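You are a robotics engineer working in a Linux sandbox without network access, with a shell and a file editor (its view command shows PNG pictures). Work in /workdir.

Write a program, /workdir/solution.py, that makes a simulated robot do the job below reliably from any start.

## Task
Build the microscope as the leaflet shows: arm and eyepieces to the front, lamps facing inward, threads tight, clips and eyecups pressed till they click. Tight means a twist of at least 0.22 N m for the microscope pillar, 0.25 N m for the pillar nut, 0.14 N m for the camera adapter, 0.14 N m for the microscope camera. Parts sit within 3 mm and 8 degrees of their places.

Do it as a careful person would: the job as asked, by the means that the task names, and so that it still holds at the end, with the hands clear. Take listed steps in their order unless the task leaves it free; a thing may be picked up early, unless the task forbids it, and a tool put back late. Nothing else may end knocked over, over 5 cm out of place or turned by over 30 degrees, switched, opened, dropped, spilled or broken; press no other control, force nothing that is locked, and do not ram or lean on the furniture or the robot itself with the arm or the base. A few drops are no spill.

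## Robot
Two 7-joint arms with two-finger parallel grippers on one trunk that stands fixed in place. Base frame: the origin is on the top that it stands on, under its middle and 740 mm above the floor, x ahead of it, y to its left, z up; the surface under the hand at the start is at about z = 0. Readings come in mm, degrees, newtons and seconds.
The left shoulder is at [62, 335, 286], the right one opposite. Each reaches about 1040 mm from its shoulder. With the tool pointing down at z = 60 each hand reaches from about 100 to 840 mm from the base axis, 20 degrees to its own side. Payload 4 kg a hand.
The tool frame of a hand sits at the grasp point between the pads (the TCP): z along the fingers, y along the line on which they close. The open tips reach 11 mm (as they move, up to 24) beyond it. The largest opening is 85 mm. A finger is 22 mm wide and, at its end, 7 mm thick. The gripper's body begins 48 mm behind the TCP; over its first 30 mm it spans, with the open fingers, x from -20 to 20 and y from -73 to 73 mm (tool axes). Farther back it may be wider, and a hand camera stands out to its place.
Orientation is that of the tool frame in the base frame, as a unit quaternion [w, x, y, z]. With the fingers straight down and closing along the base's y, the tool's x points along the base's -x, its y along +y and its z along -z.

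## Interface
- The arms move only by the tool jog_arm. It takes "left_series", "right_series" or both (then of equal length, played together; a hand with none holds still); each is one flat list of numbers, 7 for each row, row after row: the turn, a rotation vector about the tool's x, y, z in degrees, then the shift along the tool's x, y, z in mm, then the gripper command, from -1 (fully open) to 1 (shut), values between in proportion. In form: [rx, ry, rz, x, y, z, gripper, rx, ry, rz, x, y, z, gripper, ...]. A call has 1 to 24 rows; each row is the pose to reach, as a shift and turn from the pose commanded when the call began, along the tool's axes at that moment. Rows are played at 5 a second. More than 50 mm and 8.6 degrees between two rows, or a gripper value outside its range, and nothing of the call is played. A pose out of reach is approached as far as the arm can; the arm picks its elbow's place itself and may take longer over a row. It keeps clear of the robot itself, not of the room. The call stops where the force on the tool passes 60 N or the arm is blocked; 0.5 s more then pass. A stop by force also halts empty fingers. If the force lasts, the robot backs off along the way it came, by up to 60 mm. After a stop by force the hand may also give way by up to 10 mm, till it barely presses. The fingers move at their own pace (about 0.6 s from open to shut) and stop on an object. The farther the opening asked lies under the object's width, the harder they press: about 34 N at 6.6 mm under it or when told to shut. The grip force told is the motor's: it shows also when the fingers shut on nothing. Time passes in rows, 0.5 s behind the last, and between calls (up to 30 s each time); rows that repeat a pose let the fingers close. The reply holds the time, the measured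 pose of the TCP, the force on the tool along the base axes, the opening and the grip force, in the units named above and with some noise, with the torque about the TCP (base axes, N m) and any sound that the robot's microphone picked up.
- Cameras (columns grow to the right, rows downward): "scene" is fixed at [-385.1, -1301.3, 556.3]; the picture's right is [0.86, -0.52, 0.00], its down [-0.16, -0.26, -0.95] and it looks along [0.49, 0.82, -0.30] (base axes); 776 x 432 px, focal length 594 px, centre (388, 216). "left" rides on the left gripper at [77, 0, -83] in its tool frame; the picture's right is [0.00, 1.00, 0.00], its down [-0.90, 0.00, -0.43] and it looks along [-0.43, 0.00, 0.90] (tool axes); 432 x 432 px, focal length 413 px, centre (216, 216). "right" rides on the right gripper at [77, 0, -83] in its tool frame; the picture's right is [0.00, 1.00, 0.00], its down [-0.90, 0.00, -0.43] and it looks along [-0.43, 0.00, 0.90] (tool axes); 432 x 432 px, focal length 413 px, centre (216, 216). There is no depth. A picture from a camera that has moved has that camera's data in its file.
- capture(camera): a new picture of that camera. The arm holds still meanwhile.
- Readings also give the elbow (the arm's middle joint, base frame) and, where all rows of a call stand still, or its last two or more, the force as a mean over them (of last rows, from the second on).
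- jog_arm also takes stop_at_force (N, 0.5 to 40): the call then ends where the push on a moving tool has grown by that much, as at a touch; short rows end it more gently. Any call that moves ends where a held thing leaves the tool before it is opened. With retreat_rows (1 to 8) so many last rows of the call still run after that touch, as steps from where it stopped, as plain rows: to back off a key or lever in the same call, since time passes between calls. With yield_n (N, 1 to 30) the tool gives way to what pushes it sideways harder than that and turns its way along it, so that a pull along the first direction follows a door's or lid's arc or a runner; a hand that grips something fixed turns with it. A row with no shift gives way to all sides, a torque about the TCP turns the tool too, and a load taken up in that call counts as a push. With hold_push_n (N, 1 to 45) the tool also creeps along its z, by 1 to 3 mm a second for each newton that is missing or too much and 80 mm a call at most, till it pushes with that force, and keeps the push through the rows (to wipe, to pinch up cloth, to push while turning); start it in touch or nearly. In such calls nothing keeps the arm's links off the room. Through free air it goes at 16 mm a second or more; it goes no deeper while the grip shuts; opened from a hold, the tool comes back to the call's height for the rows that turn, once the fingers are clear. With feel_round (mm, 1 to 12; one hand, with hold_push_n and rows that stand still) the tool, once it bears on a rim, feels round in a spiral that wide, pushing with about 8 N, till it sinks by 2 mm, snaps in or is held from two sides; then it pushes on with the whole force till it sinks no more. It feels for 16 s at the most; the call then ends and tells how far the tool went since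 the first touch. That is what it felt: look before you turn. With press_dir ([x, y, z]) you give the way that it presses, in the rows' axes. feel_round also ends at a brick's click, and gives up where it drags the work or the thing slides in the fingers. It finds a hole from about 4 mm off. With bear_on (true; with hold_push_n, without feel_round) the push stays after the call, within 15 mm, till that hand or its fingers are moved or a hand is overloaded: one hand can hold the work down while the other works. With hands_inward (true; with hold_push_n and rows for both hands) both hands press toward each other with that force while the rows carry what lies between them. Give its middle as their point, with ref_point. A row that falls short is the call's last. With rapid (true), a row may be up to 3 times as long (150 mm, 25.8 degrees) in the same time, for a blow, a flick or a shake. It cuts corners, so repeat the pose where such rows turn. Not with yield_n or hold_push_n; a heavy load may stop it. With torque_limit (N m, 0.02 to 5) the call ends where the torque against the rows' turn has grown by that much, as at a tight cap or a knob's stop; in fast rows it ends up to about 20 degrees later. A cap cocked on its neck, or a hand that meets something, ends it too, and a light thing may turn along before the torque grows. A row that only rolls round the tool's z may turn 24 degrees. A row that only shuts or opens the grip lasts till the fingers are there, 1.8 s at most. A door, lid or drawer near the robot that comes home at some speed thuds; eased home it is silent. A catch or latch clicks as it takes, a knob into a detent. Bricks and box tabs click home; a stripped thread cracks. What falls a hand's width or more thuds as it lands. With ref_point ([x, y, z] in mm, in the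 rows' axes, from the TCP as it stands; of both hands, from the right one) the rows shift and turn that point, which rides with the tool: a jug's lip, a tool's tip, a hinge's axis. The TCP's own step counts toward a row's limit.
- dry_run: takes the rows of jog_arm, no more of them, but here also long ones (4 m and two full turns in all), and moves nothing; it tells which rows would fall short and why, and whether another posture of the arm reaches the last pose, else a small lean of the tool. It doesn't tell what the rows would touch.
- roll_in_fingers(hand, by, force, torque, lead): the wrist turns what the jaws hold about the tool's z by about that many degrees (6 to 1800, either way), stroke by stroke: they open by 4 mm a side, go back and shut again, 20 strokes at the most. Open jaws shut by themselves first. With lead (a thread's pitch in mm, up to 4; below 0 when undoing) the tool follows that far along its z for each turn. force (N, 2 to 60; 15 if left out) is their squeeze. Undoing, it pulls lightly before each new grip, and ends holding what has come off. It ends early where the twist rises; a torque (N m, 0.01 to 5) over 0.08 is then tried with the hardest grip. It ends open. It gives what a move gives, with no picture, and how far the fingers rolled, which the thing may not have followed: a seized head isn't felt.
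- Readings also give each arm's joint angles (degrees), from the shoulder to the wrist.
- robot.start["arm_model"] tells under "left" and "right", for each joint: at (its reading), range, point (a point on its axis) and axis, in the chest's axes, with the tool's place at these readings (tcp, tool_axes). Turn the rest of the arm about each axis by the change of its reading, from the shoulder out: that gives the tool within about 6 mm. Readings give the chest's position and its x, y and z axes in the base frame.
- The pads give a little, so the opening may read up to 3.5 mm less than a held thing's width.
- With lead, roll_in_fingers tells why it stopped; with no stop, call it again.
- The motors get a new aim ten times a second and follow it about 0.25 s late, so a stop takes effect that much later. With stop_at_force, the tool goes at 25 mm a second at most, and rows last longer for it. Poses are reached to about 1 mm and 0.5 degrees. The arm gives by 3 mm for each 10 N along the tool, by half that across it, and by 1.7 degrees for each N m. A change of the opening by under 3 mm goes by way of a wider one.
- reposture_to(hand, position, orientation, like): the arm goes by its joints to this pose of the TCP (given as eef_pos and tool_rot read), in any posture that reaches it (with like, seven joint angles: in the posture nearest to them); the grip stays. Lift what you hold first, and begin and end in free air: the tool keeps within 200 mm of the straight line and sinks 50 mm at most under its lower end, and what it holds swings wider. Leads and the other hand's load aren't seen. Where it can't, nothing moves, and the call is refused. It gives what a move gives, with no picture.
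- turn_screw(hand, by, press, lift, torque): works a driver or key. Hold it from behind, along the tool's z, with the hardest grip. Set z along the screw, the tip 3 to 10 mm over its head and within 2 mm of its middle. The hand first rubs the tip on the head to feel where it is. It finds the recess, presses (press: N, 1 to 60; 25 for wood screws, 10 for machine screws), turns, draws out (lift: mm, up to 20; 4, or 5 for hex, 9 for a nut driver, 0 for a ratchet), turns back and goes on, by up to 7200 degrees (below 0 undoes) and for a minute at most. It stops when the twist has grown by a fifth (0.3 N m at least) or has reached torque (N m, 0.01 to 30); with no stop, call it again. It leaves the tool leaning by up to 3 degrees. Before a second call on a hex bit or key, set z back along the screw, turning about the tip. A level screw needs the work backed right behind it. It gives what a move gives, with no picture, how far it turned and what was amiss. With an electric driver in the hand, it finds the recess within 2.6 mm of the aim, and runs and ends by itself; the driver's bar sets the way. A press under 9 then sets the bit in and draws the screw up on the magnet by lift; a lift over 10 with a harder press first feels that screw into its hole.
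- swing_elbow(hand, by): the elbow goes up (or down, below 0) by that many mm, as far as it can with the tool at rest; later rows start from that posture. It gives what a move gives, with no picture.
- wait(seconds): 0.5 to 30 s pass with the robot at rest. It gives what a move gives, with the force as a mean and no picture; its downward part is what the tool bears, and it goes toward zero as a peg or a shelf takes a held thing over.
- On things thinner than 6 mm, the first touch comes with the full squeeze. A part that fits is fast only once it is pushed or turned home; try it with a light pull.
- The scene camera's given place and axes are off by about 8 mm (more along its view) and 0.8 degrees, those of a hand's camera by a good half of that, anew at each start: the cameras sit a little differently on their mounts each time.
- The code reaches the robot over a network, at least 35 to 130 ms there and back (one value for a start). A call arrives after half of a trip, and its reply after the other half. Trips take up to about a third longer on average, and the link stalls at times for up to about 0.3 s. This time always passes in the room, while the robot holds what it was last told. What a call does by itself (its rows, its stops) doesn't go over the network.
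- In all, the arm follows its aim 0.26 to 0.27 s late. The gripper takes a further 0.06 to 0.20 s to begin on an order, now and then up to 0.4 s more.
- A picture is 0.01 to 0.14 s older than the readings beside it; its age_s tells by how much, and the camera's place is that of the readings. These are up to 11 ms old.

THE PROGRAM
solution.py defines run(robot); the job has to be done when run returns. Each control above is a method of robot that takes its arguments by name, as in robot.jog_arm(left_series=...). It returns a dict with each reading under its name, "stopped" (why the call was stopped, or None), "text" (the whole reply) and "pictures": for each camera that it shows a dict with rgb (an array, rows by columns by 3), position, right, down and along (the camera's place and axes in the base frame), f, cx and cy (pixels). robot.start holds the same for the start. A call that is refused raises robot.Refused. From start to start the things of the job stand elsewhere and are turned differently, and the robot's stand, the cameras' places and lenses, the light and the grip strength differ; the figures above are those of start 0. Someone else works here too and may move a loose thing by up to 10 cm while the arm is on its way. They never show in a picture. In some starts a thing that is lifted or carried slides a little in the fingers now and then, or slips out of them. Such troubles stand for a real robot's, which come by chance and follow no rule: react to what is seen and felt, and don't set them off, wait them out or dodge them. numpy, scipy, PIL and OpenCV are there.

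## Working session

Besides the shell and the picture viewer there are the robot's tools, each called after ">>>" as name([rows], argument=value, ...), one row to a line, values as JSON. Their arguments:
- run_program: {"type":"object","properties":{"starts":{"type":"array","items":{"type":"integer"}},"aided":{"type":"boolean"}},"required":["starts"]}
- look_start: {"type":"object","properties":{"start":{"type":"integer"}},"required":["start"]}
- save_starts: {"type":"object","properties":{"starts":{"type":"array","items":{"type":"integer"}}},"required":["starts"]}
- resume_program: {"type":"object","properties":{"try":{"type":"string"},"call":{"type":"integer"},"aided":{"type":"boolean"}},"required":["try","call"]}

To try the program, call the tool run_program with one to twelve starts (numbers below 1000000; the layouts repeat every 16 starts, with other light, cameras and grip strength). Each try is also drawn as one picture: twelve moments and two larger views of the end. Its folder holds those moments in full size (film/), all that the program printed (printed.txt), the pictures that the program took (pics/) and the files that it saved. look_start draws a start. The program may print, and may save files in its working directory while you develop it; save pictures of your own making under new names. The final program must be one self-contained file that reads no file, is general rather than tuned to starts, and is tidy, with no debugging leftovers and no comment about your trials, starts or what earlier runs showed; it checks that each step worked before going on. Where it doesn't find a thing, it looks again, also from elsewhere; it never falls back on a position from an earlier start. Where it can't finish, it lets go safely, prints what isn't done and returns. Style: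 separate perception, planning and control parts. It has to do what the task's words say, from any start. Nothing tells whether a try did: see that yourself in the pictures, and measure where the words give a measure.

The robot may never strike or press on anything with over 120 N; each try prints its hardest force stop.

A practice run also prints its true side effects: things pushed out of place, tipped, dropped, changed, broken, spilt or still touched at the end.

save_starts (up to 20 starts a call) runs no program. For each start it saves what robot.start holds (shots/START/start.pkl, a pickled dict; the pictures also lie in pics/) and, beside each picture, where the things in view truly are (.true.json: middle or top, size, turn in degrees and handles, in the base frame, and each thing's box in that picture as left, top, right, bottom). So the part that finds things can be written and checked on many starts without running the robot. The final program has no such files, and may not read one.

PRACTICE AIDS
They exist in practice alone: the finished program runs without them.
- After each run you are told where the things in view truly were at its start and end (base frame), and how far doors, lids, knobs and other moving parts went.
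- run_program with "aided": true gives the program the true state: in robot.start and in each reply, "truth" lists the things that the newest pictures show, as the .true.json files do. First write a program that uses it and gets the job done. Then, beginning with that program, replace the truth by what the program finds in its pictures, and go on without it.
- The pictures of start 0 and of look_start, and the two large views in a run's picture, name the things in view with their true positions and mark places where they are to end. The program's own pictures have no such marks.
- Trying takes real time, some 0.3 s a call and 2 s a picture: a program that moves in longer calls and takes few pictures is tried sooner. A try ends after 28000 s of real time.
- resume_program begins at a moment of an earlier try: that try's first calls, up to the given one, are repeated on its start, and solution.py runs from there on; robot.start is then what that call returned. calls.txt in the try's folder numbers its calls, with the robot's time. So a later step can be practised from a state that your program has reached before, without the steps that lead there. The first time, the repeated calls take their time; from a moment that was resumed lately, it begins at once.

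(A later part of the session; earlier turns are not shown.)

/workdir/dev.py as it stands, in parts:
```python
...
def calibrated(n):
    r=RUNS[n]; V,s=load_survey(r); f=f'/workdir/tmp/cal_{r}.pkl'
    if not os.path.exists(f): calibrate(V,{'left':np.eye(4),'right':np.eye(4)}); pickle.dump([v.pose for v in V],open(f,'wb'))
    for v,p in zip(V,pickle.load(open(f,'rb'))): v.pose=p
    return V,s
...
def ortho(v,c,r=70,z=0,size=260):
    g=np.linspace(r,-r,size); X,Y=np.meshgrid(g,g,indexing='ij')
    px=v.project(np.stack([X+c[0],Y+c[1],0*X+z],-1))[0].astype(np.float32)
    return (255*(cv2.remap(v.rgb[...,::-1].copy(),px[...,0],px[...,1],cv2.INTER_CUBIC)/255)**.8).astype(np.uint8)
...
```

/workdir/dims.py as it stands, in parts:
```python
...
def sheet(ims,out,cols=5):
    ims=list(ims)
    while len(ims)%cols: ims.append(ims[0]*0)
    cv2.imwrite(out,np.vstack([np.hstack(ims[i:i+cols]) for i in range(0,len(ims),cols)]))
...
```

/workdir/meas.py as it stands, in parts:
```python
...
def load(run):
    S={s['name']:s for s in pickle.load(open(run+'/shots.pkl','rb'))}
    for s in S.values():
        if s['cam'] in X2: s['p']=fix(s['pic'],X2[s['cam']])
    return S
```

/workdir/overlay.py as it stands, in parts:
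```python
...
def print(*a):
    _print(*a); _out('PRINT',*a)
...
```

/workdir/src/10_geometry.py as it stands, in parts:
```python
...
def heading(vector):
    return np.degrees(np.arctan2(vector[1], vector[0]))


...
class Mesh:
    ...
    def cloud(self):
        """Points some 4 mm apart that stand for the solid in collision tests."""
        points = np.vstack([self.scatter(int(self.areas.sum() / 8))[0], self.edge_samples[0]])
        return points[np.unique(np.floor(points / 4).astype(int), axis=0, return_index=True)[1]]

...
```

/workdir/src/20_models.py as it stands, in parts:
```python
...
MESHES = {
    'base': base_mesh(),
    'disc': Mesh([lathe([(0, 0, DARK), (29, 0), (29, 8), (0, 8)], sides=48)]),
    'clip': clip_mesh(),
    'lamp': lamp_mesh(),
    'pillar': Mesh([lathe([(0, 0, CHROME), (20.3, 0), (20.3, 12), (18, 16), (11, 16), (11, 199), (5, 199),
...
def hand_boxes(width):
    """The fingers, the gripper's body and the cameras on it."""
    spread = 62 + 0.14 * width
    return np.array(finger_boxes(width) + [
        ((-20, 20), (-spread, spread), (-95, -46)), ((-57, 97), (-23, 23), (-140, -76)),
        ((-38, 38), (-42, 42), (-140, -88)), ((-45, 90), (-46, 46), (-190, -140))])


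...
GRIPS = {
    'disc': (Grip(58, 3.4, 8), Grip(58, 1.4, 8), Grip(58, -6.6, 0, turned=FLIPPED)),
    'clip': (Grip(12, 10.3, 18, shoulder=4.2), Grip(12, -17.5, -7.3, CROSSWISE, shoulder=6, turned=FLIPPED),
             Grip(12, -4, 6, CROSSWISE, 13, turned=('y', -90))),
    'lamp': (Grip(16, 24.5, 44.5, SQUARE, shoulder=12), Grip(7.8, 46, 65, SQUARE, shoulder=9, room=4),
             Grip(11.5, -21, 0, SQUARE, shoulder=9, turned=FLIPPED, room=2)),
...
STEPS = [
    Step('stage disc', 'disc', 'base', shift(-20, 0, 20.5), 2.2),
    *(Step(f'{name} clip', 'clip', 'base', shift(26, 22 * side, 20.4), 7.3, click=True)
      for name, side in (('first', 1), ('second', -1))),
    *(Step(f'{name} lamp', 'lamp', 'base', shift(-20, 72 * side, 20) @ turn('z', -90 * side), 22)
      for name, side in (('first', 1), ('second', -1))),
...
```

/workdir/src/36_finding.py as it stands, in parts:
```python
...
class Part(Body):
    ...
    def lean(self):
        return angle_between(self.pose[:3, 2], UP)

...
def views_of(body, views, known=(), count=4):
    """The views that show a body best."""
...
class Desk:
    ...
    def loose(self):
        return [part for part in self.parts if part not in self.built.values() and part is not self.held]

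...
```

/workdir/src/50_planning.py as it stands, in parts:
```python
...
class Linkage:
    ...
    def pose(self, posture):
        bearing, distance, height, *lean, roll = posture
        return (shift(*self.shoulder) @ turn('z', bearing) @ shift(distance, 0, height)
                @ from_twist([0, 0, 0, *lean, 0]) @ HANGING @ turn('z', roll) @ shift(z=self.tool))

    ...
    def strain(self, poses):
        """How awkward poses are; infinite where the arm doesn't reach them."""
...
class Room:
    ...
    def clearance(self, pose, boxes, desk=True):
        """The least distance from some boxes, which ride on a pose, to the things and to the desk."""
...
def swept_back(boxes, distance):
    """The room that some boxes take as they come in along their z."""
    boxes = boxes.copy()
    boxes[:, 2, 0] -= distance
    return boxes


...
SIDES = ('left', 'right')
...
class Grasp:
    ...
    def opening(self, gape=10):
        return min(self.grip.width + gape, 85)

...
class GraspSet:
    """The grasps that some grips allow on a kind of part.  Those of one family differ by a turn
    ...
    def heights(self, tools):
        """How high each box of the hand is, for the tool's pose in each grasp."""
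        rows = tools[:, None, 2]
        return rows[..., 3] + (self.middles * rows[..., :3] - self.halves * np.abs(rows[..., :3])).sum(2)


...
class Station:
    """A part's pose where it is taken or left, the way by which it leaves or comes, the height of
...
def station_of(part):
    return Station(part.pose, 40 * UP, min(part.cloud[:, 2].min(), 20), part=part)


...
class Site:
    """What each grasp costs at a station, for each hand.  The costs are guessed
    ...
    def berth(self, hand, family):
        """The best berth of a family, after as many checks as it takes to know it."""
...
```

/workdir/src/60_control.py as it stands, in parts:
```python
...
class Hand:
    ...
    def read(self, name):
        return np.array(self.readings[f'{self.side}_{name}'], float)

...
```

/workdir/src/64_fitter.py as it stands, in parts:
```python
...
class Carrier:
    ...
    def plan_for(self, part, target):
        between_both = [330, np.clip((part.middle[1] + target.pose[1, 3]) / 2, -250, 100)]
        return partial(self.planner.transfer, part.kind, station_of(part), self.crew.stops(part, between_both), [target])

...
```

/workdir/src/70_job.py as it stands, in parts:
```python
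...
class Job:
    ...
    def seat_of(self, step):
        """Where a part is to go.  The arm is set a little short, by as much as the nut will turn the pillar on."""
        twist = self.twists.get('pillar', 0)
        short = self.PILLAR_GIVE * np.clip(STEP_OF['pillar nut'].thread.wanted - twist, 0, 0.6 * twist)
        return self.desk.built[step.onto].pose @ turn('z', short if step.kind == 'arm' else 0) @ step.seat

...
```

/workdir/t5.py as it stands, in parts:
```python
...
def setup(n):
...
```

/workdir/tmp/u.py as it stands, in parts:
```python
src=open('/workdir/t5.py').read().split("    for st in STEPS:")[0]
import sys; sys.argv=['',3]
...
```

```bash
cd /workdir && export OMP_NUM_THREADS=1; cat tmp/map.py; python3 tmp/dbg1.py 8 clip | cut -c1-200| head -50;  python3 tmp/dbg1.py 10 lamp | cut -c1-200 | head -60
```

```text
exec(open('/workdir/dev.py').read())
ims=[]
for n in map(int,sys.argv[1:]):
    d=pickle.load(open(f'tmp/desk_{n}.pkl','rb')); im=np.full((500,800,3),255,np.uint8)
    def P(p): return np.c_[(450-p[:,1])*.55,(800-p[:,0])*.55].astype(int)
    def dots(p,c):
        for q in P(p): cv2.circle(im,tuple(map(int,q)),1,c,-1)
    dots(d['clutter'],(200,200,200))
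    for a,p in d['racks']: dots(Body(LAMP_RACK if a else DISC_RACK,p).cloud,(120,200,240))
    for k,p,q in d['parts']:
        b=Part(MESHES[k],p,k,q); dots(b.cloud,(0,0,255) if b.lean>8 else (0,140,0) if k in('lamp','clip') else (230,230,230) if k=='base' else (255,120,0))
        if k=='base': dots(apply(p,[[75,0,0],[75,3,0],[78,0,0]]),(0,0,0))
        cv2.putText(im,k[:4],tuple(map(int,P(b.middle[None])[0])),0,.4,(0,0,0))
    for y in(335,-335): cv2.circle(im,tuple(map(int,P(np.array([[62,y]]))[0])),26,(0,0,0))
    cv2.putText(im,str(n),(10,30),0,1,(0,0,0)); ims.append(im)
sheet(ims,cols=2)
532 Counter({(0, 0, False): 24, (0, 15, False): 24, (0, -15, False): 24, (0, 25, False): 24, (0, -25, False): 24, (0, 35, False): 24, (0, -35, False): 24, (0, 45, False): 24, (0, -45, False): 24, (0, 
[[   0.87    0.04   -0.49  209.87]
 [   0.49    0.02    0.87 -263.9 ]
 [   0.05   -1.     -0.01    9.25]
 [   0.      0.      0.      1.  ]] 0.6467852198968699 minz 3.213774167753358
finite guess [3 1]
0 0 90 270 True len 7.7 guess 0.7 h 1.3 8.9 lean 3 (inf, 22)
0 0 45 270 True len 3.5 guess 4.4 h 1.3 6.6 lean 45 (inf, 22)
0 0 35 270 True len 4.8 guess 7.3 h 1.3 5.6 lean 55 (inf, 22)
1 0 -45 90 True len 3.5 guess 1.8 h 1.3 6.6 lean 45 (inf, 22)
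0 35 270 True len 4.8 h 1.3 5.6 lean 55 [array(5.17), array(inf)]
0 -35 90 True len 4.8 h 1.3 -12.8 lean 55 [array(inf), array(0.01)]
0 45 270 True len 3.5 h 1.3 6.6 lean 45 [array(2.98), array(inf)]
0 -45 90 True len 3.5 h 1.3 6.6 lean 45 [array(inf), array(0.35)]
0 -90 90 True len 7.7 h 1.3 8.9 lean 3 [array(inf), array(inf)]
0 90 270 True len 7.7 h 1.3 8.9 lean 3 [array(0.), array(inf)]
0 35 285 True len 4.8 h -0.7 2.2 lean 56 [array(5.87), array(inf)]
0 -35 105 True len 4.8 h -0.7 -16.2 lean 56 [array(inf), array(0.)]
0 -45 105 True len 3.5 h -0.7 3.3 lean 47 [array(inf), array(0.)]
0 45 285 True len 3.5 h -0.7 3.3 lean 47 [array(3.38), array(inf)]
0 -90 105 True len 7.7 h -0.8 5.5 lean 12 [array(inf), array(inf)]
0 90 285 True len 7.7 h -0.8 5.5 lean 12 [array(0.), array(inf)]
0 35 255 True len 4.8 h -1.8 0.4 lean 57 [array(5.17), array(inf)]
0 -35 75 True len 4.8 h -1.8 -17.9 lean 57 [array(7.34), array(0.09)]
0 90 255 True len 7.7 h -1.9 3.6 lean 18 [array(0.), array(inf)]
0 -90 75 True len 7.7 h -1.9 3.6 lean 18 [array(1.83), array(inf)]
0 70 270 False len 7.7 h -2.7 4.4 lean 20 [array(0.03), array(inf)]
0 -70 90 False len 7.7 h -2.7 4.4 lean 20 [array(1.39), array(inf)]
0 90 270 False len 7.7 h -2.7 4.9 lean 3 [array(0.), array(inf)]
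0 -90 90 False len 7.7 h -2.7 4.9 lean 3 [array(inf), array(inf)]
0 -35 120 True len 4.8 h -3.6 -20.4 lean 60 [array(8.99), array(0.)]
0 35 300 True len 4.8 h -3.6 -3.4 lean 60 [array(7.08), array(1.87)]
0 -45 120 True len 3.5 h -3.6 -1.8 lean 51 [array(6.21), array(0.)]
0 45 300 True len 3.5 h -3.6 -1.8 lean 51 [array(4.49), array(1.68)]
0 90 300 True len 7.7 h -3.7 0.2 lean 27 [array(0.01), array(0.37)]
0 -90 120 True len 7.7 h -3.7 0.2 lean 27 [array(inf), array(0.35)]
0 -90 60 True len 7.7 h -4.5 -1.6 lean 33 [array(inf), array(inf)]
0 90 240 True len 7.7 h -4.5 -1.6 lean 33 [array(0.), array(inf)]
0 70 285 False len 7.7 h -4.7 1.1 lean 24 [array(0.17), array(2.61)]
0 -70 105 False len 7.7 h -4.7 1.1 lean 24 [array(2.36), array(0.81)]
196 Counter({(0, 45, True): 4, (0, -45, True): 4, (0, 55, True): 4, (0, -55, True): 4, (0, 70, False): 4, (0, 70, True): 4, (0, -70, False): 4, (0, -70, True): 4, (0, 90, False): 4, (0, 90, True): 4, 
[[  -0.53    0.02    0.85  376.69]
 [   0.85   -0.02    0.53 -168.37]
 [   0.03    1.     -0.     11.07]
 [   0.      0.      0.      1.  ]] 0.4625393550506769 minz 2.59410998480919
finite guess [18  6]
0 0 -90 270 True len 20.0 guess 1.0 h 1.8 9.6 lean 2 (inf, 26)
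0 2 90 270 True len 21.0 guess 1.1 h 2.3 10.0 lean 2 (np.float64(1.1098099514612725), 21.5)
0 2 -90 90 True len 21.0 guess 1.1 h 2.3 10.0 lean 2 (np.float64(1.1098099514612725), 21.5)
0 0 -70 270 True len 15.8 guess 1.1 h 1.8 9.1 lean 20 (inf, 26)
0 0 90 90 True len 20.0 guess 1.2 h 1.8 9.6 lean 2 (inf, 26)
0 2 -70 90 True len 16.1 guess 1.2 h 2.3 9.6 lean 20 (np.float64(0.5436319787286165), 21.5)
0 0 -55 270 True len 10.5 guess 1.3 h 1.9 8.2 lean 35 (inf, 26)
0 2 -55 90 True len 11.2 guess 1.5 h 2.3 8.7 lean 35 (np.float64(0.9578812108468955), 21.5)
0 0 -45 270 True len 10.4 guess 1.5 h 1.9 7.3 lean 45 (inf, 26)
0 2 -45 90 True len 12.0 guess 1.6 h 2.3 7.8 lean 45 (inf, 17.5)
0 2 70 270 True len 16.1 guess 1.8 h 2.3 9.6 lean 20 (np.float64(0.5436319787286165), 21.5)
0 0 70 90 True len 15.8 guess 1.9 h 1.8 9.1 lean 20 (inf, 26)
0 0 55 90 True len 10.5 guess 2.4 h 1.9 8.2 lean 35 (inf, 26)
0 2 55 270 True len 11.2 guess 2.5 h 2.3 8.7 lean 35 (np.float64(0.9578812108468964), 21.5)
0 0 45 90 True len 10.4 guess 2.7 h 1.9 7.3 lean 45 (inf, 26)
0 2 45 270 True len 12.0 guess 2.8 h 2.3 7.8 lean 45 (inf, 21.5)
0 2 35 270 True len 14.7 guess 3.1 h 2.3 6.7 lean 55 (inf, 21.5)
0 0 35 90 True len 11.6 guess 3.1 h 1.9 6.2 lean 55 (inf, 26)
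1 0 -90 270 True len 20.0 guess 0.7 h 1.8 9.6 lean 2 (inf, 26)
1 2 90 270 True len 21.0 guess 0.7 h 2.3 10.0 lean 2 (np.float64(1.1098099514612725), 21.5)
1 0 -70 270 True len 15.8 guess 1.0 h 1.8 9.1 lean 20 (inf, 26)
1 0 -55 270 True len 10.5 guess 1.3 h 1.9 8.2 lean 35 (inf, 26)
1 0 -45 270 True len 10.4 guess 2.4 h 1.9 7.3 lean 45 (inf, 26)
1 2 70 270 True len 16.1 guess 3.3 h 2.3 9.6 lean 20 (np.float64(0.5436319787286165), 21.5)
2 70 270 True len 16.1 h 2.3 9.6 lean 20 [array(0.78), array(2.22)]
2 -70 90 True len 16.1 h 2.3 9.6 lean 20 [array(0.1), array(inf)]
2 -55 90 True len 11.2 h 2.3 8.7 lean 35 [array(0.03), array(inf)]
2 55 270 True len 11.2 h 2.3 8.7 lean 35 [array(1.1), array(inf)]
2 45 270 True len 12.0 h 2.3 7.8 lean 45 [array(1.28), array(inf)]
2 -45 90 True len 12.0 h 2.3 7.8 lean 45 [array(0.04), array(inf)]
2 35 270 True len 14.7 h 2.3 6.7 lean 55 [array(1.43), array(inf)]
2 -35 90 True len 14.7 h 2.3 -10.5 lean 55 [array(0.07), array(inf)]
2 90 270 True len 21.0 h 2.3 10.0 lean 2 [array(0.33), array(0.)]
2 -90 90 True len 21.0 h 2.3 10.0 lean 2 [array(0.39), array(inf)]
0 -35 270 True len 11.6 h 1.9 -11.8 lean 55 [array(0.06), array(0.65)]
0 35 90 True len 11.6 h 1.9 6.2 lean 55 [array(1.37), array(inf)]
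0 -45 270 True len 10.4 h 1.9 7.3 lean 45 [array(0.03), array(0.)]
0 45 90 True len 10.4 h 1.9 7.3 lean 45 [array(1.28), array(inf)]
0 -55 270 True len 10.5 h 1.9 8.2 lean 35 [array(0.02), array(0.)]
0 55 90 True len 10.5 h 1.9 8.2 lean 35 [array(1.14), array(inf)]
0 -70 270 True len 15.8 h 1.8 9.1 lean 20 [array(0.07), array(0.)]
0 70 90 True len 15.8 h 1.8 9.1 lean 20 [array(0.87), array(inf)]
0 -90 270 True len 20.0 h 1.8 9.6 lean 2 [array(0.3), array(0.)]
0 90 90 True len 20.0 h 1.8 9.6 lean 2 [array(0.43), array(inf)]
2 70 270 False len 21.0 h 0.1 7.4 lean 20 [array(0.78), array(2.27)]
2 -70 90 False len 21.0 h 0.1 7.4 lean 20 [array(0.1), array(inf)]
2 90 270 False len 21.0 h 0.0 7.8 lean 2 [array(0.33), array(0.)]
2 -90 90 False len 21.0 h 0.0 7.8 lean 2 [array(0.39), array(inf)]
0 -70 270 False len 20.0 h -0.2 7.1 lean 20 [array(0.07), array(0.)]
0 70 90 False len 20.0 h -0.2 7.1 lean 20 [array(0.88), array(inf)]
0 -90 270 False len 20.0 h -0.2 7.6 lean 2 [array(0.3), array(0.)]
0 90 90 False len 20.0 h -0.2 7.6 lean 2 [array(0.43), array(inf)]
2 55 270 False len 21.0 h -4.6 1.8 lean 35 [array(1.11), array(inf)]
2 -55 90 False len 21.0 h -4.6 1.8 lean 35 [array(0.03), array(inf)]
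```

```bash
cd /workdir && export OMP_NUM_THREADS=1; cat > tmp/close.py <<'EOF'
exec(open('/workdir/dev.py').read())
ims=[]
for a in sys.argv[1:]:
    n,kind=a.split(':'); n=int(n)
    V,s=calibrated(n); d=pickle.load(open(f'tmp/desk_{n}.pkl','rb'))
    P=[Part(MESHES[k],p,k,q) for k,p,q in d['parts']]
    for p in P:
        if p.kind==kind and p.lean>8:
            vs=views_of(p,V,P,3)
            for v in vs[:2]:
                im=ortho(v,p.middle,110,8,380); cv2.putText(im,a,(5,20),0,.6,(0,0,255),2); ims.append(im)
sheet(ims,cols=4)
EOF
python3 tmp/close.py 8:clip 10:lamp 12:lamp 0:lamp 13:lamp 9:lamp
```

```text
(no output)
```

View /workdir/tmp/a.png

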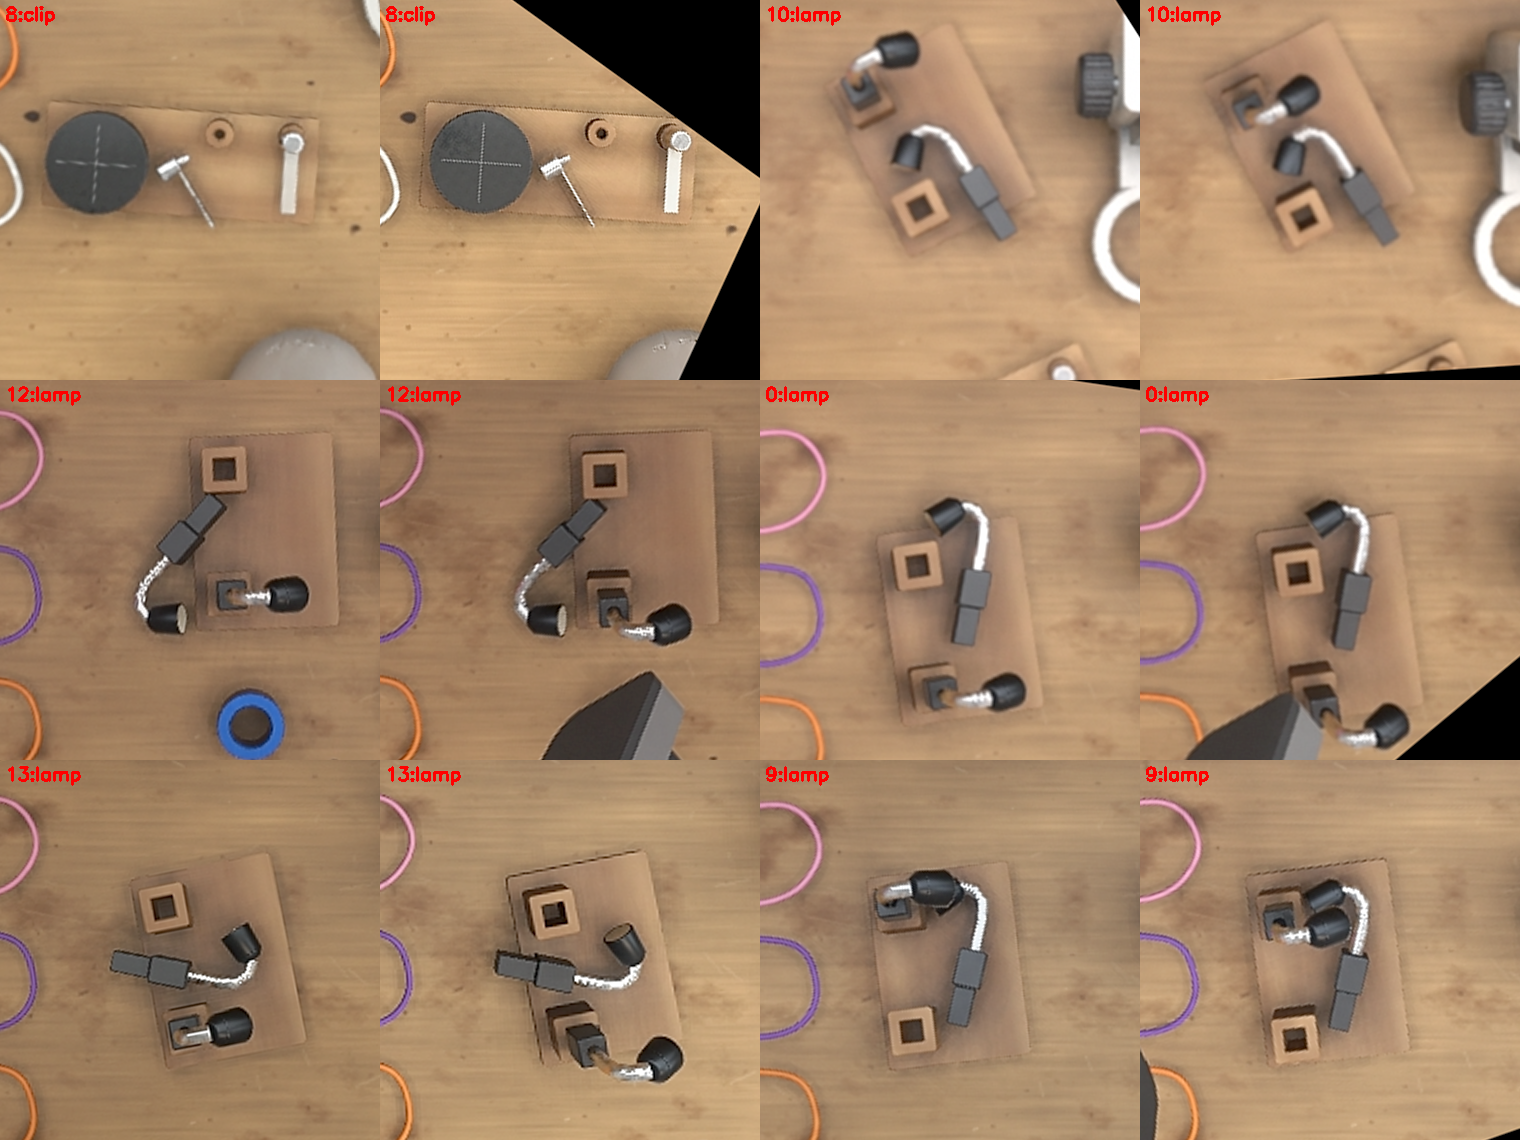

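```bash
cd /workdir && export OMP_NUM_THREADS=1; cat > tmp/dbg2.py <<'EOF'
exec(open('/workdir/t5.py').read())
for a in sys.argv[1:]:
  n,kind=a.split(':'); n=int(n)
  job,out,desc=setup(n); D=job.desk; C=job.crew; F=job.fitter; job.planner.DEAREST=60
  print(a,'base',D.built['base'].pose[:2,3],heading(D.built['base'].pose[:3,0]))
  D.parts=[p for p in D.parts if p.kind!='disc']
  G=GraspSet(kind,GRIPS[kind])
  for p in D.loose():
    if p.kind==kind and p.lean>8:
      rooms=C.rooms([q for q in D.parts if q.kind==kind])
      s=Site(job.planner,G,station_of(p),rooms); ok=[]
      for hand in (0,1):
        for f in range(s.table.shape[1]):
            if np.isfinite(s.table[hand,f]):
                b=s.berth(hand,f)
                if np.isfinite(s.table[hand,f]): ok.append('%s%d:%d/%d %.1f'%('LR'[hand],GRIPS[kind].index(b.grasp.grip),b.grasp.tilt,b.grasp.azimuth,s.table[hand,f]))
      print('  source',ok)
      for st in STEPS:
        if st.kind==kind:
            seat=job.seat_of(st); T=Station(seat,seat[:3,2]*(st.depth+15))
            t=F.plan_for(p,T)(rooms); print('  ',st.name,t and desc(t))
            s=Site(job.planner,G,T,rooms); ok=[]
            for hand in (0,1):
                for f in range(s.table.shape[1]):
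                    g=G.grasps[G.bounds[f]]
                    if np.isfinite(s.table[hand,f]) and abs(g.tilt)>=35 and g.azimuth in(90,270):
                        b=s.berth(hand,f)
                        if np.isfinite(s.table[hand,f]): ok.append('%s%d:%d/%d%s %.1f'%('LR'[hand],GRIPS[kind].index(b.grasp.grip),b.grasp.tilt,b.grasp.azimuth,'s'*g.shallow,s.table[hand,f]))
            print('     target',ok)
EOF
(python3 tmp/dbg2.py 8:clip 10:lamp 12:lamp > tmp/o1 2>&1 & python3 tmp/dbg2.py 0:lamp 13:lamp 9:lamp > tmp/o2 2>&1; wait); cat tmp/o1 tmp/o2
```

```text
8:clip base [ 278.83 -564.69] -6.248124011160212
  source []
   first clip None
     target ['L0:45/90 2.2', 'L0:45/90s 3.0', 'L0:-45/270 1.0', 'L0:-45/270s 2.1', 'L0:-55/270 2.9', 'R0:35/90 1.8', 'R0:35/270 0.6', 'R0:35/90s 2.2', 'R0:35/270s 2.2', 'R0:45/90 2.1', 'R0:45/90s 2.9']
   second clip None
     target ['L0:-55/270 1.9', 'L0:-70/270 6.7', 'R0:35/90 2.0', 'R0:35/270 2.4', 'R0:35/90s 2.3', 'R0:45/90 2.3', 'R0:45/90s 2.8', 'R0:55/90 3.9']
10:lamp base [ 310.55 -415.81] -3.3711381037782466
  source ['L2:55/270 2.8', 'L2:-55/90 1.7', 'L2:70/270 1.7', 'L2:-70/90 1.0', 'L2:90/270 1.5', 'L2:-90/90 1.5', 'R2:70/270 3.1', 'R2:90/270 1.1']
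   first lamp R2:90/14.6
     target ['R0:35/90s 2.5']
   second lamp None
     target []
12:lamp base [318.5  -20.54] 0.26435903721709375
  source []
   first lamp None
     target ['L0:35/270s 1.5', 'L0:45/270s 1.9', 'R0:35/270s 0.9', 'R0:-35/90s 2.6', 'R0:45/270s 1.3', 'R0:-45/90s 3.5']
   second lamp None
     target ['L0:35/90s 0.9', 'L0:-35/270s 2.4', 'L0:45/90s 2.4', 'L0:-45/270s 3.2', 'L0:-55/270 4.2', 'L0:-55/270s 4.2']
0:lamp base [ 380.53 -107.76] 2.595917840973908
  source ['L2:90/270 0.9', 'L2:90/270 0.8', 'R2:70/270 1.8', 'R2:70/270 1.6', 'R2:-70/90 1.7', 'R2:-70/90 1.5', 'R2:90/270 1.0', 'R2:90/270 0.8', 'R2:-90/90 1.7', 'R2:-90/90 1.5']
   first lamp None
     target ['L0:35/270s 1.0', 'L0:-35/90s 2.6', 'L0:45/270s 1.4', 'L0:-45/90s 3.6', 'L0:55/270 1.9', 'L0:55/270s 1.9', 'R0:35/270s 1.6', 'R0:-35/90s 3.9', 'R0:45/270s 2.1', 'R0:55/270 2.6', 'R0:55/270s 2.6']
   second lamp R2:-90/11.6
     target ['L0:35/90s 1.0', 'L0:-35/270s 1.9', 'L0:45/90s 1.9', 'L0:-45/270s 3.2', 'L0:-70/270 5.1', 'L0:-70/270s 5.3']
13:lamp base [ 166.03 -570.11] -163.2956412748781
  source ['L2:35/270 6.4', 'L2:45/270 5.5', 'L2:-45/90 3.7', 'R2:-45/90 3.0']
   first lamp L2:-45/15.2
     target ['R0:35/90s 0.8', 'R0:-35/90s 3.0', 'R0:-35/270s 2.9', 'R0:45/90s 1.1', 'R0:55/90 1.5', 'R0:55/90s 1.5']
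   second lamp L2:-45/15.1
     target ['R0:35/90s 0.7', 'R0:45/90s 1.0', 'R0:45/270s 2.0', 'R0:55/90 1.4', 'R0:55/270 1.9', 'R0:55/90s 1.4', 'R0:55/270s 1.9']
9:lamp base [ 151.38 -172.13] -178.61913358531274
  source ['L0:-55/270 3.3', 'L0:-70/270 2.0', 'L0:90/90 3.5', 'L0:-90/270 1.3', 'R0:55/90 4.9', 'R0:-55/270 3.3', 'R0:70/90 3.5', 'R0:-70/270 2.0', 'R0:90/90 2.3', 'R0:-90/270 1.4']
   first lamp None
     target ['L0:-35/90s 2.1']
   second lamp L0:-70/6.5
     target ['L0:35/90s 0.7', 'L0:35/270s 0.9', 'L0:-35/90s 2.5', 'L0:-35/270s 2.5', 'L0:45/90s 0.9', 'L0:-45/270s 2.8', 'L0:55/90 1.2', 'L0:55/90s 1.2', 'L0:-55/270 3.2', 'L0:-55/270s 3.2', 'L0:-70/270 4.3', 'L0:-70/270s 4.3', 'R0:35/90s 0.7', 'R0:45/90s 0.9', 'R0:45/270s 2.8', 'R0:55/90 1.2', 'R0:55/270 3.2', 'R0:55/90s 1.2', 'R0:55/270s 3.0']
```

```bash
cd /workdir && export OMP_NUM_THREADS=1; cat > tmp/dbg1.py <<'EOF'
exec(open('/workdir/t5.py').read())
for a in sys.argv[1:]:
  n,kind=a.split(':'); n=int(n)
  job,out,desc=setup(n); D=job.desk; C=job.crew
  D.parts=[p for p in D.parts if p.kind!='disc']
  G=GraspSet(kind,GRIPS[kind])
  for p in D.loose():
    if p.kind==kind and p.lean>8:
        print(a,p.pose.round(2),p.quality, 'minz',p.cloud[:,2].min())
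        st=station_of(p); rooms=C.rooms([q for q in D.parts if q.kind==kind]); s=Site(job.planner,G,st,rooms)
        h=G.heights(s.tools)-st.floor; lean=np.degrees(np.arccos(-s.tools[:,2,2]))
        for i in np.argsort(-h[:,:2].min(1)+ (lean>80)*100)[:16]:
            g=G.grasps[i]; t=s.tools[i]; o=hand_boxes(g.opening(6)); r=rooms['left']
            print(GRIPS[kind].index(g.grip),g.tilt,g.azimuth,g.shallow,'len %.1f'%g.length,'h',h[i,:2].min().round(1),h[i,2:].min().round(1),'lean %.0f'%lean[i],np.array([job.planner.linkages[k].strain(t) for k in SIDES]),np.array([r.clearance(t,b[None]) for b in np.vstack([o[:2],swept_back(o[2:],80)])]).round(1))
EOF
python3 tmp/dbg1.py 8:clip 12:lamp 0:lamp 13:lamp
```

```text
8:clip [[   0.87    0.04   -0.49  209.87]
 [   0.49    0.02    0.87 -263.9 ]
 [   0.05   -1.     -0.01    9.25]
 [   0.      0.      0.      1.  ]] 0.6467852198968699 minz 3.213774167753358
0 35 270 True len 4.8 h 1.3 5.6 lean 55 [5.17  inf] [ 2.8  3.1  1.8  6.9 12.9 17.7 14.9 18.8 29.5 23.3 30.  30. ]
0 -35 90 True len 4.8 h 1.3 -12.8 lean 55 [ inf 0.01] [ 3.1  2.8  6.9  1.8 17.7 12.9 18.8 14.9 29.5 -9.5 30.   9.1]
0 45 270 True len 3.5 h 1.3 6.6 lean 45 [2.98  inf] [ 3.3  1.7  2.3  8.7 18.4 21.9 22.6 24.9 30.  30.  30.  30. ]
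0 -45 90 True len 3.5 h 1.3 6.6 lean 45 [ inf 0.35] [ 1.7  3.3  8.7  2.3 21.9 18.4 24.9 22.6 30.  13.4 30.  30. ]
0 -90 90 True len 7.7 h 1.3 8.9 lean 3 [inf inf] [ 1.5 -2.   9.5  2.1 30.  30.  30.  30.  30.  30.  30.  30. ]
0 90 270 True len 7.7 h 1.3 8.9 lean 3 [ 0. inf] [-2.   1.5  2.1  9.5 30.  30.  30.  30.  30.  30.  30.  30. ]
0 35 285 True len 4.8 h -0.7 2.2 lean 56 [5.87  inf] [-0.2  6.3 -2.3 10.8  4.3 16.5  7.1 17.2 23.3 19.1 30.  30. ]
0 -35 105 True len 4.8 h -0.7 -16.2 lean 56 [inf  0.] [  6.3  -0.2  10.8  -2.3  16.5   4.3  17.2   7.1  23.3 -13.   30.   22.9]
0 -45 105 True len 3.5 h -0.7 3.3 lean 47 [inf  0.] [ 5.5  0.6 12.3 -1.7 20.8  9.4 23.2 14.4 30.   9.5 30.  30. ]
0 45 285 True len 3.5 h -0.7 3.3 lean 47 [3.38  inf] [ 0.6  5.5 -1.7 12.3  9.4 20.8 14.4 23.2 30.  30.  30.  30. ]
0 -90 105 True len 7.7 h -0.8 5.5 lean 12 [inf inf] [ 5.5 -2.  13.7 -2.3 30.  23.  30.  30.  30.  30.  30.  30. ]
0 90 285 True len 7.7 h -0.8 5.5 lean 12 [ 0. inf] [-2.   5.5 -2.3 13.7 23.  30.  30.  30.  30.  30.  30.  30. ]
0 35 255 True len 4.8 h -1.8 0.4 lean 57 [5.17  inf] [ 6.1  0.6  6.   2.8 14.4 11.2 17.2  8.8 16.8 16.7 30.  30. ]
0 -35 75 True len 4.8 h -1.8 -17.9 lean 57 [7.34 0.09] [  0.6   6.1   2.8   6.   11.2  14.4   8.8  17.2  16.8 -14.7  30.   -1.7]
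0 90 255 True len 7.7 h -1.9 3.6 lean 18 [ 0. inf] [ -2.    0.5   5.9   5.2  30.   29.1  30.   18.5  -3.   14.8   3.6 -17.6]
0 -90 75 True len 7.7 h -1.9 3.6 lean 18 [1.83  inf] [  0.5  -2.    5.2   5.9  29.1  30.   18.5  30.   -3.   14.8   3.6 -17.6]
12:lamp [[ -0.64   0.01  -0.77 454.91]
 [ -0.77   0.02   0.64 283.74]
 [  0.02   1.    -0.01   9.19]
 [  0.     0.     0.     1.  ]] 0.47522852915038283 minz 0.022550885675350685
2 70 270 True len 16.1 h 3.1 10.5 lean 19 [2.32 1.72] [ 2.8 -3.2  7.3 -0.9 14.7 13.8 24.  23.4 30.  30.  30.  30. ]
2 -70 90 True len 16.1 h 3.1 10.5 lean 19 [0.   1.67] [-3.2  2.8 -0.9  7.3 13.8 14.7 23.4 24.  30.  30.  30.  30. ]
2 -55 90 True len 11.2 h 3.1 9.6 lean 34 [ 0. inf] [-3.2  0.2 -2.7  4.8  8.8  9.8 15.6 17.7 28.6 30.  30.  30. ]
2 55 270 True len 11.2 h 3.1 9.6 lean 34 [inf inf] [ 0.2 -3.2  4.8 -2.7  9.8  8.8 17.7 15.6 28.6 30.  30.  30. ]
2 45 270 True len 12.0 h 3.1 8.6 lean 44 [inf inf] [-0.6 -3.2  4.5 -2.7  6.6  4.1 13.1  9.5 24.8 30.  30.  30. ]
2 -45 90 True len 12.0 h 3.1 8.6 lean 44 [ 0. inf] [-3.2 -0.6 -2.7  4.5  4.1  6.6  9.5 13.1 24.8 14.3 30.  18.3]
2 35 270 True len 14.7 h 3.0 7.5 lean 54 [inf inf] [-2.5 -3.2  4.5 -2.9  3.1 -0.6  9.5  3.6 22.2 23.7 30.  23.3]
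2 -35 90 True len 14.7 h 3.0 -8.8 lean 54 [0.06  inf] [-3.2 -2.5 -2.9  4.5 -0.6  3.1  3.6  9.5 22.2 -8.8 30.  13.3]
2 90 270 True len 21.0 h 2.9 10.8 lean 1 [1.68  inf] [ 0.7 -1.8 11.3  2.6 18.1 17.3 29.8 29.2 30.  30.  30.  30. ]
2 -90 90 True len 21.0 h 2.9 10.8 lean 1 [ 0. inf] [-1.8  0.7  2.6 11.3 17.3 18.1 29.2 29.8 30.  30.  30.  30. ]
0 -35 270 True len 11.6 h 2.5 -12.0 lean 56 [inf inf] [  1.3   2.7  -2.3   7.   11.5  21.1  23.5  22.7  23.8 -12.   30.   29.5]
0 35 90 True len 11.6 h 2.5 6.8 lean 56 [inf inf] [ 2.7  1.3  7.  -2.3 21.1 11.5 22.7 23.5 23.8 21.  30.  30. ]
0 -45 270 True len 10.4 h 2.4 7.9 lean 46 [inf inf] [ 3.3  2.7 -2.3  8.2 12.9 26.6 24.9 30.  30.  11.  30.  30. ]
0 45 90 True len 10.4 h 2.4 7.9 lean 46 [inf inf] [ 2.7  3.3  8.2 -2.3 26.6 12.9 30.  24.9 30.  30.  30.  30. ]
0 -55 270 True len 10.5 h 2.4 8.8 lean 36 [inf inf] [ 3.4  2.7 -2.3  9.1 14.1 30.  26.1 30.  30.  30.  30.  30. ]
0 55 90 True len 10.5 h 2.4 8.8 lean 36 [inf inf] [ 2.7  3.4  9.1 -2.3 30.  14.1 30.  26.1 30.  30.  30.  30. ]
0:lamp [[  0.19   0.     0.98 380.27]
 [  0.98  -0.01  -0.19 207.81]
 [  0.01   1.    -0.01  11.6 ]
 [  0.     0.     0.     1.  ]] 0.5113714013570785 minz 2.4610600293950213
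2 70 270 True len 16.1 h 3.2 10.7 lean 20 [ inf 0.46] [ 3.9  5.7  6.7 11.3 16.8 19.9 26.1 26.2 30.  30.  30.  30. ]
2 -70 90 True len 16.1 h 3.2 10.7 lean 20 [ inf 0.27] [ 5.7  3.9 11.3  6.7 19.9 16.8 26.2 26.1 30.  30.  30.  30. ]
2 55 270 True len 11.2 h 3.2 9.7 lean 35 [ inf 0.97] [ 1.9  5.7  3.6 10.2 11.8 14.7 18.  17.9 30.  30.  30.  30. ]
2 -55 90 True len 11.2 h 3.2 9.7 lean 35 [inf 0.1] [ 5.7  1.9 10.2  3.6 14.7 11.8 17.9 18.  30.  30.  30.  30. ]
2 45 270 True len 12.0 h 3.2 8.8 lean 45 [ inf 1.36] [ 0.2  5.7  2.1  8.7  7.1 10.8 11.3 11.2 26.8 30.  30.  30. ]
2 -45 90 True len 12.0 h 3.2 8.8 lean 45 [ inf 0.14] [ 5.7  0.2  8.7  2.1 10.8  7.1 11.2 11.3 26.8 13.7 30.  30. ]
2 35 270 True len 14.7 h 3.2 7.7 lean 55 [ inf 1.72] [-1.7  5.6 -0.1  7.8  1.7  8.1  3.6  3.8 18.2 26.  30.  30. ]
2 -35 90 True len 14.7 h 3.2 -9.1 lean 55 [ inf 0.23] [ 5.6 -1.7  7.8 -0.1  8.1  1.7  3.8  3.6 18.2 -6.6 30.  17.9]
2 90 270 True len 21.0 h 3.1 11.0 lean 1 [0.01 0.1 ] [ 3.3  5.6  9.  10.9 20.4 24.9 30.  30.  30.  30.  30.  30. ]
2 -90 90 True len 21.0 h 3.1 11.0 lean 1 [ inf 0.78] [ 5.6  3.3 10.9  9.  24.9 20.4 30.  30.  30.  30.  30.  30. ]
0 -35 270 True len 11.6 h 2.7 -11.2 lean 55 [0.4 inf] [ 1.   5.4 -3.   9.8 12.5 21.9 24.5 24.2 30.  -8.8 30.  28.3]
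0 35 90 True len 11.6 h 2.7 7.2 lean 55 [inf inf] [ 5.4  1.   9.8 -3.  21.9 12.5 24.2 24.5 30.  24.1 30.  30. ]
0 -45 270 True len 10.4 h 2.7 8.2 lean 45 [ 0. inf] [ 1.   5.4 -3.   9.9 14.2 27.1 26.2 30.  30.  14.2 30.  30. ]
0 45 90 True len 10.4 h 2.7 8.2 lean 45 [inf inf] [ 5.4  1.   9.9 -3.  27.1 14.2 30.  26.2 30.  30.  30.  30. ]
0 -55 270 True len 10.5 h 2.7 9.1 lean 35 [0.   1.63] [ 1.   5.5 -3.  10.5 15.7 30.  27.7 30.  30.  30.  30.  30. ]
0 55 90 True len 10.5 h 2.7 9.1 lean 35 [ inf 2.76] [ 5.5  1.  10.5 -3.  30.  15.7 30.  27.7 30.  30.  30.  30. ]
13:lamp [[   0.98   -0.02   -0.19  411.58]
 [  -0.19    0.     -0.98 -159.53]
 [   0.02    1.     -0.     11.59]
 [   0.      0.      0.      1.  ]] 0.5829679759798675 minz 3.0058446886902086
2 70 270 True len 16.1 h 2.6 9.9 lean 20 [0.19 2.07] [ 3.2  5.6 -0.2 13.  24.8 30.  30.  30.  30.  30.  30.  30. ]
2 -70 90 True len 16.1 h 2.6 9.9 lean 20 [0.58 0.  ] [ 5.6  3.2 13.  -0.2 30.  24.8 30.  30.  30.  30.  30.  30. ]
2 -55 90 True len 11.2 h 2.6 9.0 lean 35 [0.34 0.  ] [ 5.6  3.4 12.   1.6 30.  27.3 30.  30.  30.  30.  30.  30. ]
2 55 270 True len 11.2 h 2.6 9.0 lean 35 [1.38 2.31] [ 3.4  5.6  1.6 12.  27.3 30.  30.  30.  30.  30.  30.  30. ]
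2 45 270 True len 12.0 h 2.6 8.1 lean 45 [2.44  inf] [ 3.5  5.6  3.1 11.1 27.7 29.8 30.  30.  30.  30.  30.  30. ]
2 -45 90 True len 12.0 h 2.6 8.1 lean 45 [0.67 0.  ] [ 5.6  3.5 11.1  3.1 29.8 27.7 30.  30.  30.  15.6 30.  30. ]
2 -35 90 True len 14.7 h 2.5 -10.4 lean 55 [0.91 0.  ] [ 5.5  3.5 10.   3.  24.4 25.5 26.1 27.3 30.  -7.4 30.  22. ]
2 35 270 True len 14.7 h 2.5 7.0 lean 55 [3.2 inf] [ 3.5  5.5  3.  10.  25.5 24.4 27.3 26.1 30.  25.3 30.  30. ]
2 90 270 True len 21.0 h 2.5 10.4 lean 1 [0.   1.21] [ 3.   5.6 -3.4 13.4 20.3 22.3 30.  30.  30.  30.  30.  30. ]
2 -90 90 True len 21.0 h 2.5 10.4 lean 1 [1.45 0.01] [ 5.6  3.  13.4 -3.4 22.3 20.3 30.  30.  30.  30.  30.  30. ]
0 -35 270 True len 11.6 h 2.2 -11.2 lean 55 [ inf 0.56] [ 3.6 -3.2  1.4 -3.2 23.3  2.4 24.8 14.4 30.  -9.9 30.  19.4]
0 35 90 True len 11.6 h 2.2 6.6 lean 55 [inf inf] [-3.2  3.6 -3.2  1.4  2.4 23.3 14.4 24.8 30.  24.7 30.  30. ]
0 -45 270 True len 10.4 h 2.2 7.7 lean 45 [ inf 0.64] [ 3.2 -2.7  1.4 -3.2 24.9  6.  30.  17.3 30.   4.  30.  30. ]
0 45 90 True len 10.4 h 2.2 7.7 lean 45 [inf inf] [-2.7  3.2 -3.2  1.4  6.  24.9 17.3 30.  30.  30.  30.  30. ]
0 -55 270 True len 10.5 h 2.2 8.6 lean 35 [ inf 0.67] [ 2.9 -2.7  0.3 -3.2 24.5 10.5 30.  20.3 30.  24.4 30.  30. ]
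0 55 90 True len 10.5 h 2.2 8.6 lean 35 [inf inf] [-2.7  2.9 -3.2  0.3 10.5 24.5 20.3 30.  30.  30.  30.  30. ]
```

```bash
cd /workdir && ls runs/009_start2 runs/008_start2; cat mont.py | head -30; python3 - <<'EOF'
import pickle
d=pickle.load(open('/workdir/runs/009_start2/shots.pkl','rb'))
print(type(d),len(d))
for s in (d if isinstance(d,list) else list(d.values()))[:80]:
    print({k:(v if isinstance(v,(str,int,float)) else '..') for k,v in s.items()})
EOF
```

```text
runs/008_start2:
adapter.png
arm_a.png
arm_top.png
base_a.png
base_b.png
base_c.png
base_top.png
calls.txt
camera.png
clip_a.png
clip_b.png
collar.png
cup.png
eyep.png
film.png
head_a.png
head_b.png
lamp_a.png
lamp_b.png
lamp_top.png
pillar_foot.png
pillar_top.png
printed.txt
relay.png
shots.pkl
solution.py
zoom.png

runs/009_start2:
adapter_0.png
adapter_held.png
adapter_u.png
arm_0.png
arm_1.png
arm_held.png
arm_u.png
calls.txt
camera_0.png
camera_held.png
camera_u.png
clip_0.png
clip_1.png
clip_held.png
clip_u.png
collar_0.png
collar_held.png
collar_u.png
cup_0.png
cup_held.png
cup_u.png
disc_0.png
disc_held.png
disc_u.png
eyep_0.png
eyep_held.png
eyep_u.png
film.png
head_0.png
head_1.png
head_held.png
head_u.png
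lamp_0.png
lamp_1.png
lamp_held.png
lamp_u.png
nut_0.png
nut_held.png
nut_u.png
pillar_0.png
pillar_held.png
pillar_u.png
printed.txt
shots.pkl
sleeve_0.png
sleeve_held.png
sleeve_u.png
solution.py
zoom_0.png
zoom_held.png
zoom_u.png
import cv2,numpy as np,sys
def mont(files,out,cols=3,sc=1.3,crop=None):
    ims=[]
    for f in files:
        im=cv2.imread(f)
        if im is None: continue
        if crop: im=im[crop[1]:crop[3],crop[0]:crop[2]]
        im=cv2.resize(im,None,fx=sc,fy=sc,interpolation=cv2.INTER_CUBIC); cv2.putText(im,f.split('/')[-1][:-4],(4,16),0,.55,(0,255,255),1); ims.append(im)
    while len(ims)%cols: ims.append(ims[0]*0)
    cv2.imwrite(out,np.vstack([np.hstack(ims[i:i+cols]) for i in range(0,len(ims),cols)]))
if __name__=='__main__':
    a=sys.argv; mont([f'{a[1]}/{n}.png' for n in a[5:]],'tmp/'+a[2]+'.png',int(a[3]),float(a[4]))
<class 'list'> 46
{'name': 'disc_held', 'cam': 'left', 'pic': '..', 'truth': '..', 'pose': '..'}
{'name': 'disc_0', 'cam': 'right', 'pic': '..', 'truth': '..', 'pose': '..', 'other': '..', 'grasp': '..'}
{'name': 'disc_u', 'cam': 'right', 'pic': '..', 'truth': '..', 'pose': '..', 'other': '..', 'grasp': '..'}
{'name': 'clip_held', 'cam': 'left', 'pic': '..', 'truth': '..', 'pose': '..'}
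{'name': 'clip_0', 'cam': 'right', 'pic': '..', 'truth': '..', 'pose': '..', 'other': '..', 'grasp': '..'}
{'name': 'clip_1', 'cam': 'right', 'pic': '..', 'truth': '..', 'pose': '..', 'other': '..', 'grasp': '..'}
{'name': 'clip_u', 'cam': 'right', 'pic': '..', 'truth': '..', 'pose': '..', 'other': '..', 'grasp': '..'}
{'name': 'collar_held', 'cam': 'left', 'pic': '..', 'truth': '..', 'pose': '..'}
{'name': 'collar_0', 'cam': 'right', 'pic': '..', 'truth': '..', 'pose': '..', 'other': '..', 'grasp': '..'}
{'name': 'collar_u', 'cam': 'right', 'pic': '..', 'truth': '..', 'pose': '..', 'other': '..', 'grasp': '..'}
{'name': 'nut_held', 'cam': 'left', 'pic': '..', 'truth': '..', 'pose': '..'}
{'name': 'nut_0', 'cam': 'right', 'pic': '..', 'truth': '..', 'pose': '..', 'other': '..', 'grasp': '..'}
{'name': 'nut_u', 'cam': 'right', 'pic': '..', 'truth': '..', 'pose': '..', 'other': '..', 'grasp': '..'}
{'name': 'lamp_held', 'cam': 'left', 'pic': '..', 'truth': '..', 'pose': '..'}
{'name': 'lamp_0', 'cam': 'right', 'pic': '..', 'truth': '..', 'pose': '..', 'other': '..', 'grasp': '..'}
{'name': 'lamp_1', 'cam': 'right', 'pic': '..', 'truth': '..', 'pose': '..', 'other': '..', 'grasp': '..'}
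{'name': 'lamp_u', 'cam': 'right', 'pic': '..', 'truth': '..', 'pose': '..', 'other': '..', 'grasp': '..'}
{'name': 'zoom_held', 'cam': 'left', 'pic': '..', 'truth': '..', 'pose': '..'}
{'name': 'zoom_0', 'cam': 'right', 'pic': '..', 'truth': '..', 'pose': '..', 'other': '..', 'grasp': '..'}
{'name': 'zoom_u', 'cam': 'right', 'pic': '..', 'truth': '..', 'pose': '..', 'other': '..', 'grasp': '..'}
{'name': 'arm_held', 'cam': 'left', 'pic': '..', 'truth': '..', 'pose': '..'}
{'name': 'arm_0', 'cam': 'right', 'pic': '..', 'truth': '..', 'pose': '..', 'other': '..', 'grasp': '..'}
{'name': 'arm_1', 'cam': 'right', 'pic': '..', 'truth': '..', 'pose': '..', 'other': '..', 'grasp': '..'}
{'name': 'arm_u', 'cam': 'right', 'pic': '..', 'truth': '..', 'pose': '..', 'other': '..', 'grasp': '..'}
{'name': 'pillar_held', 'cam': 'left', 'pic': '..', 'truth': '..', 'pose': '..'}
{'name': 'pillar_0', 'cam': 'right', 'pic': '..', 'truth': '..', 'pose': '..', 'other': '..', 'grasp': '..'}
{'name': 'pillar_u', 'cam': 'right', 'pic': '..', 'truth': '..', 'pose': '..', 'other': '..', 'grasp': '..'}
{'name': 'eyep_held', 'cam': 'right', 'pic': '..', 'truth': '..', 'pose': '..'}
{'name': 'eyep_0', 'cam': 'left', 'pic': '..', 'truth': '..', 'pose': '..', 'other': '..', 'grasp': '..'}
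{'name': 'eyep_u', 'cam': 'left', 'pic': '..', 'truth': '..', 'pose': '..', 'other': '..', 'grasp': '..'}
{'name': 'cup_held', 'cam': 'right', 'pic': '..', 'truth': '..', 'pose': '..'}
{'name': 'cup_0', 'cam': 'left', 'pic': '..', 'truth': '..', 'pose': '..', 'other': '..', 'grasp': '..'}
{'name': 'cup_u', 'cam': 'left', 'pic': '..', 'truth': '..', 'pose': '..', 'other': '..', 'grasp': '..'}
{'name': 'adapter_held', 'cam': 'right', 'pic': '..', 'truth': '..', 'pose': '..'}
{'name': 'adapter_0', 'cam': 'left', 'pic': '..', 'truth': '..', 'pose': '..', 'other': '..', 'grasp': '..'}
{'name': 'adapter_u', 'cam': 'left', 'pic': '..', 'truth': '..', 'pose': '..', 'other': '..', 'grasp': '..'}
{'name': 'camera_held', 'cam': 'right', 'pic': '..', 'truth': '..', 'pose': '..'}
{'name': 'camera_0', 'cam': 'left', 'pic': '..', 'truth': '..', 'pose': '..', 'other': '..', 'grasp': '..'}
{'name': 'camera_u', 'cam': 'left', 'pic': '..', 'truth': '..', 'pose': '..', 'other': '..', 'grasp': '..'}
{'name': 'sleeve_held', 'cam': 'right', 'pic': '..', 'truth': '..', 'pose': '..'}
{'name': 'sleeve_0', 'cam': 'left', 'pic': '..', 'truth': '..', 'pose': '..', 'other': '..', 'grasp': '..'}
{'name': 'sleeve_u', 'cam': 'left', 'pic': '..', 'truth': '..', 'pose': '..', 'other': '..', 'grasp': '..'}
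{'name': 'head_held', 'cam': 'right', 'pic': '..', 'truth': '..', 'pose': '..'}
{'name': 'head_0', 'cam': 'left', 'pic': '..', 'truth': '..', 'pose': '..', 'other': '..', 'grasp': '..'}
{'name': 'head_1', 'cam': 'left', 'pic': '..', 'truth': '..', 'pose': '..', 'other': '..', 'grasp': '..'}
{'name': 'head_u', 'cam': 'left', 'pic': '..', 'truth': '..', 'pose': '..', 'other': '..', 'grasp': '..'}
```

```bash
cd /workdir && python3 mont.py runs/009_start2 a 4 0.9 clip_0 clip_1 clip_u lamp_0 lamp_1 lamp_u disc_u nut_u
```

```text
(no output)
```

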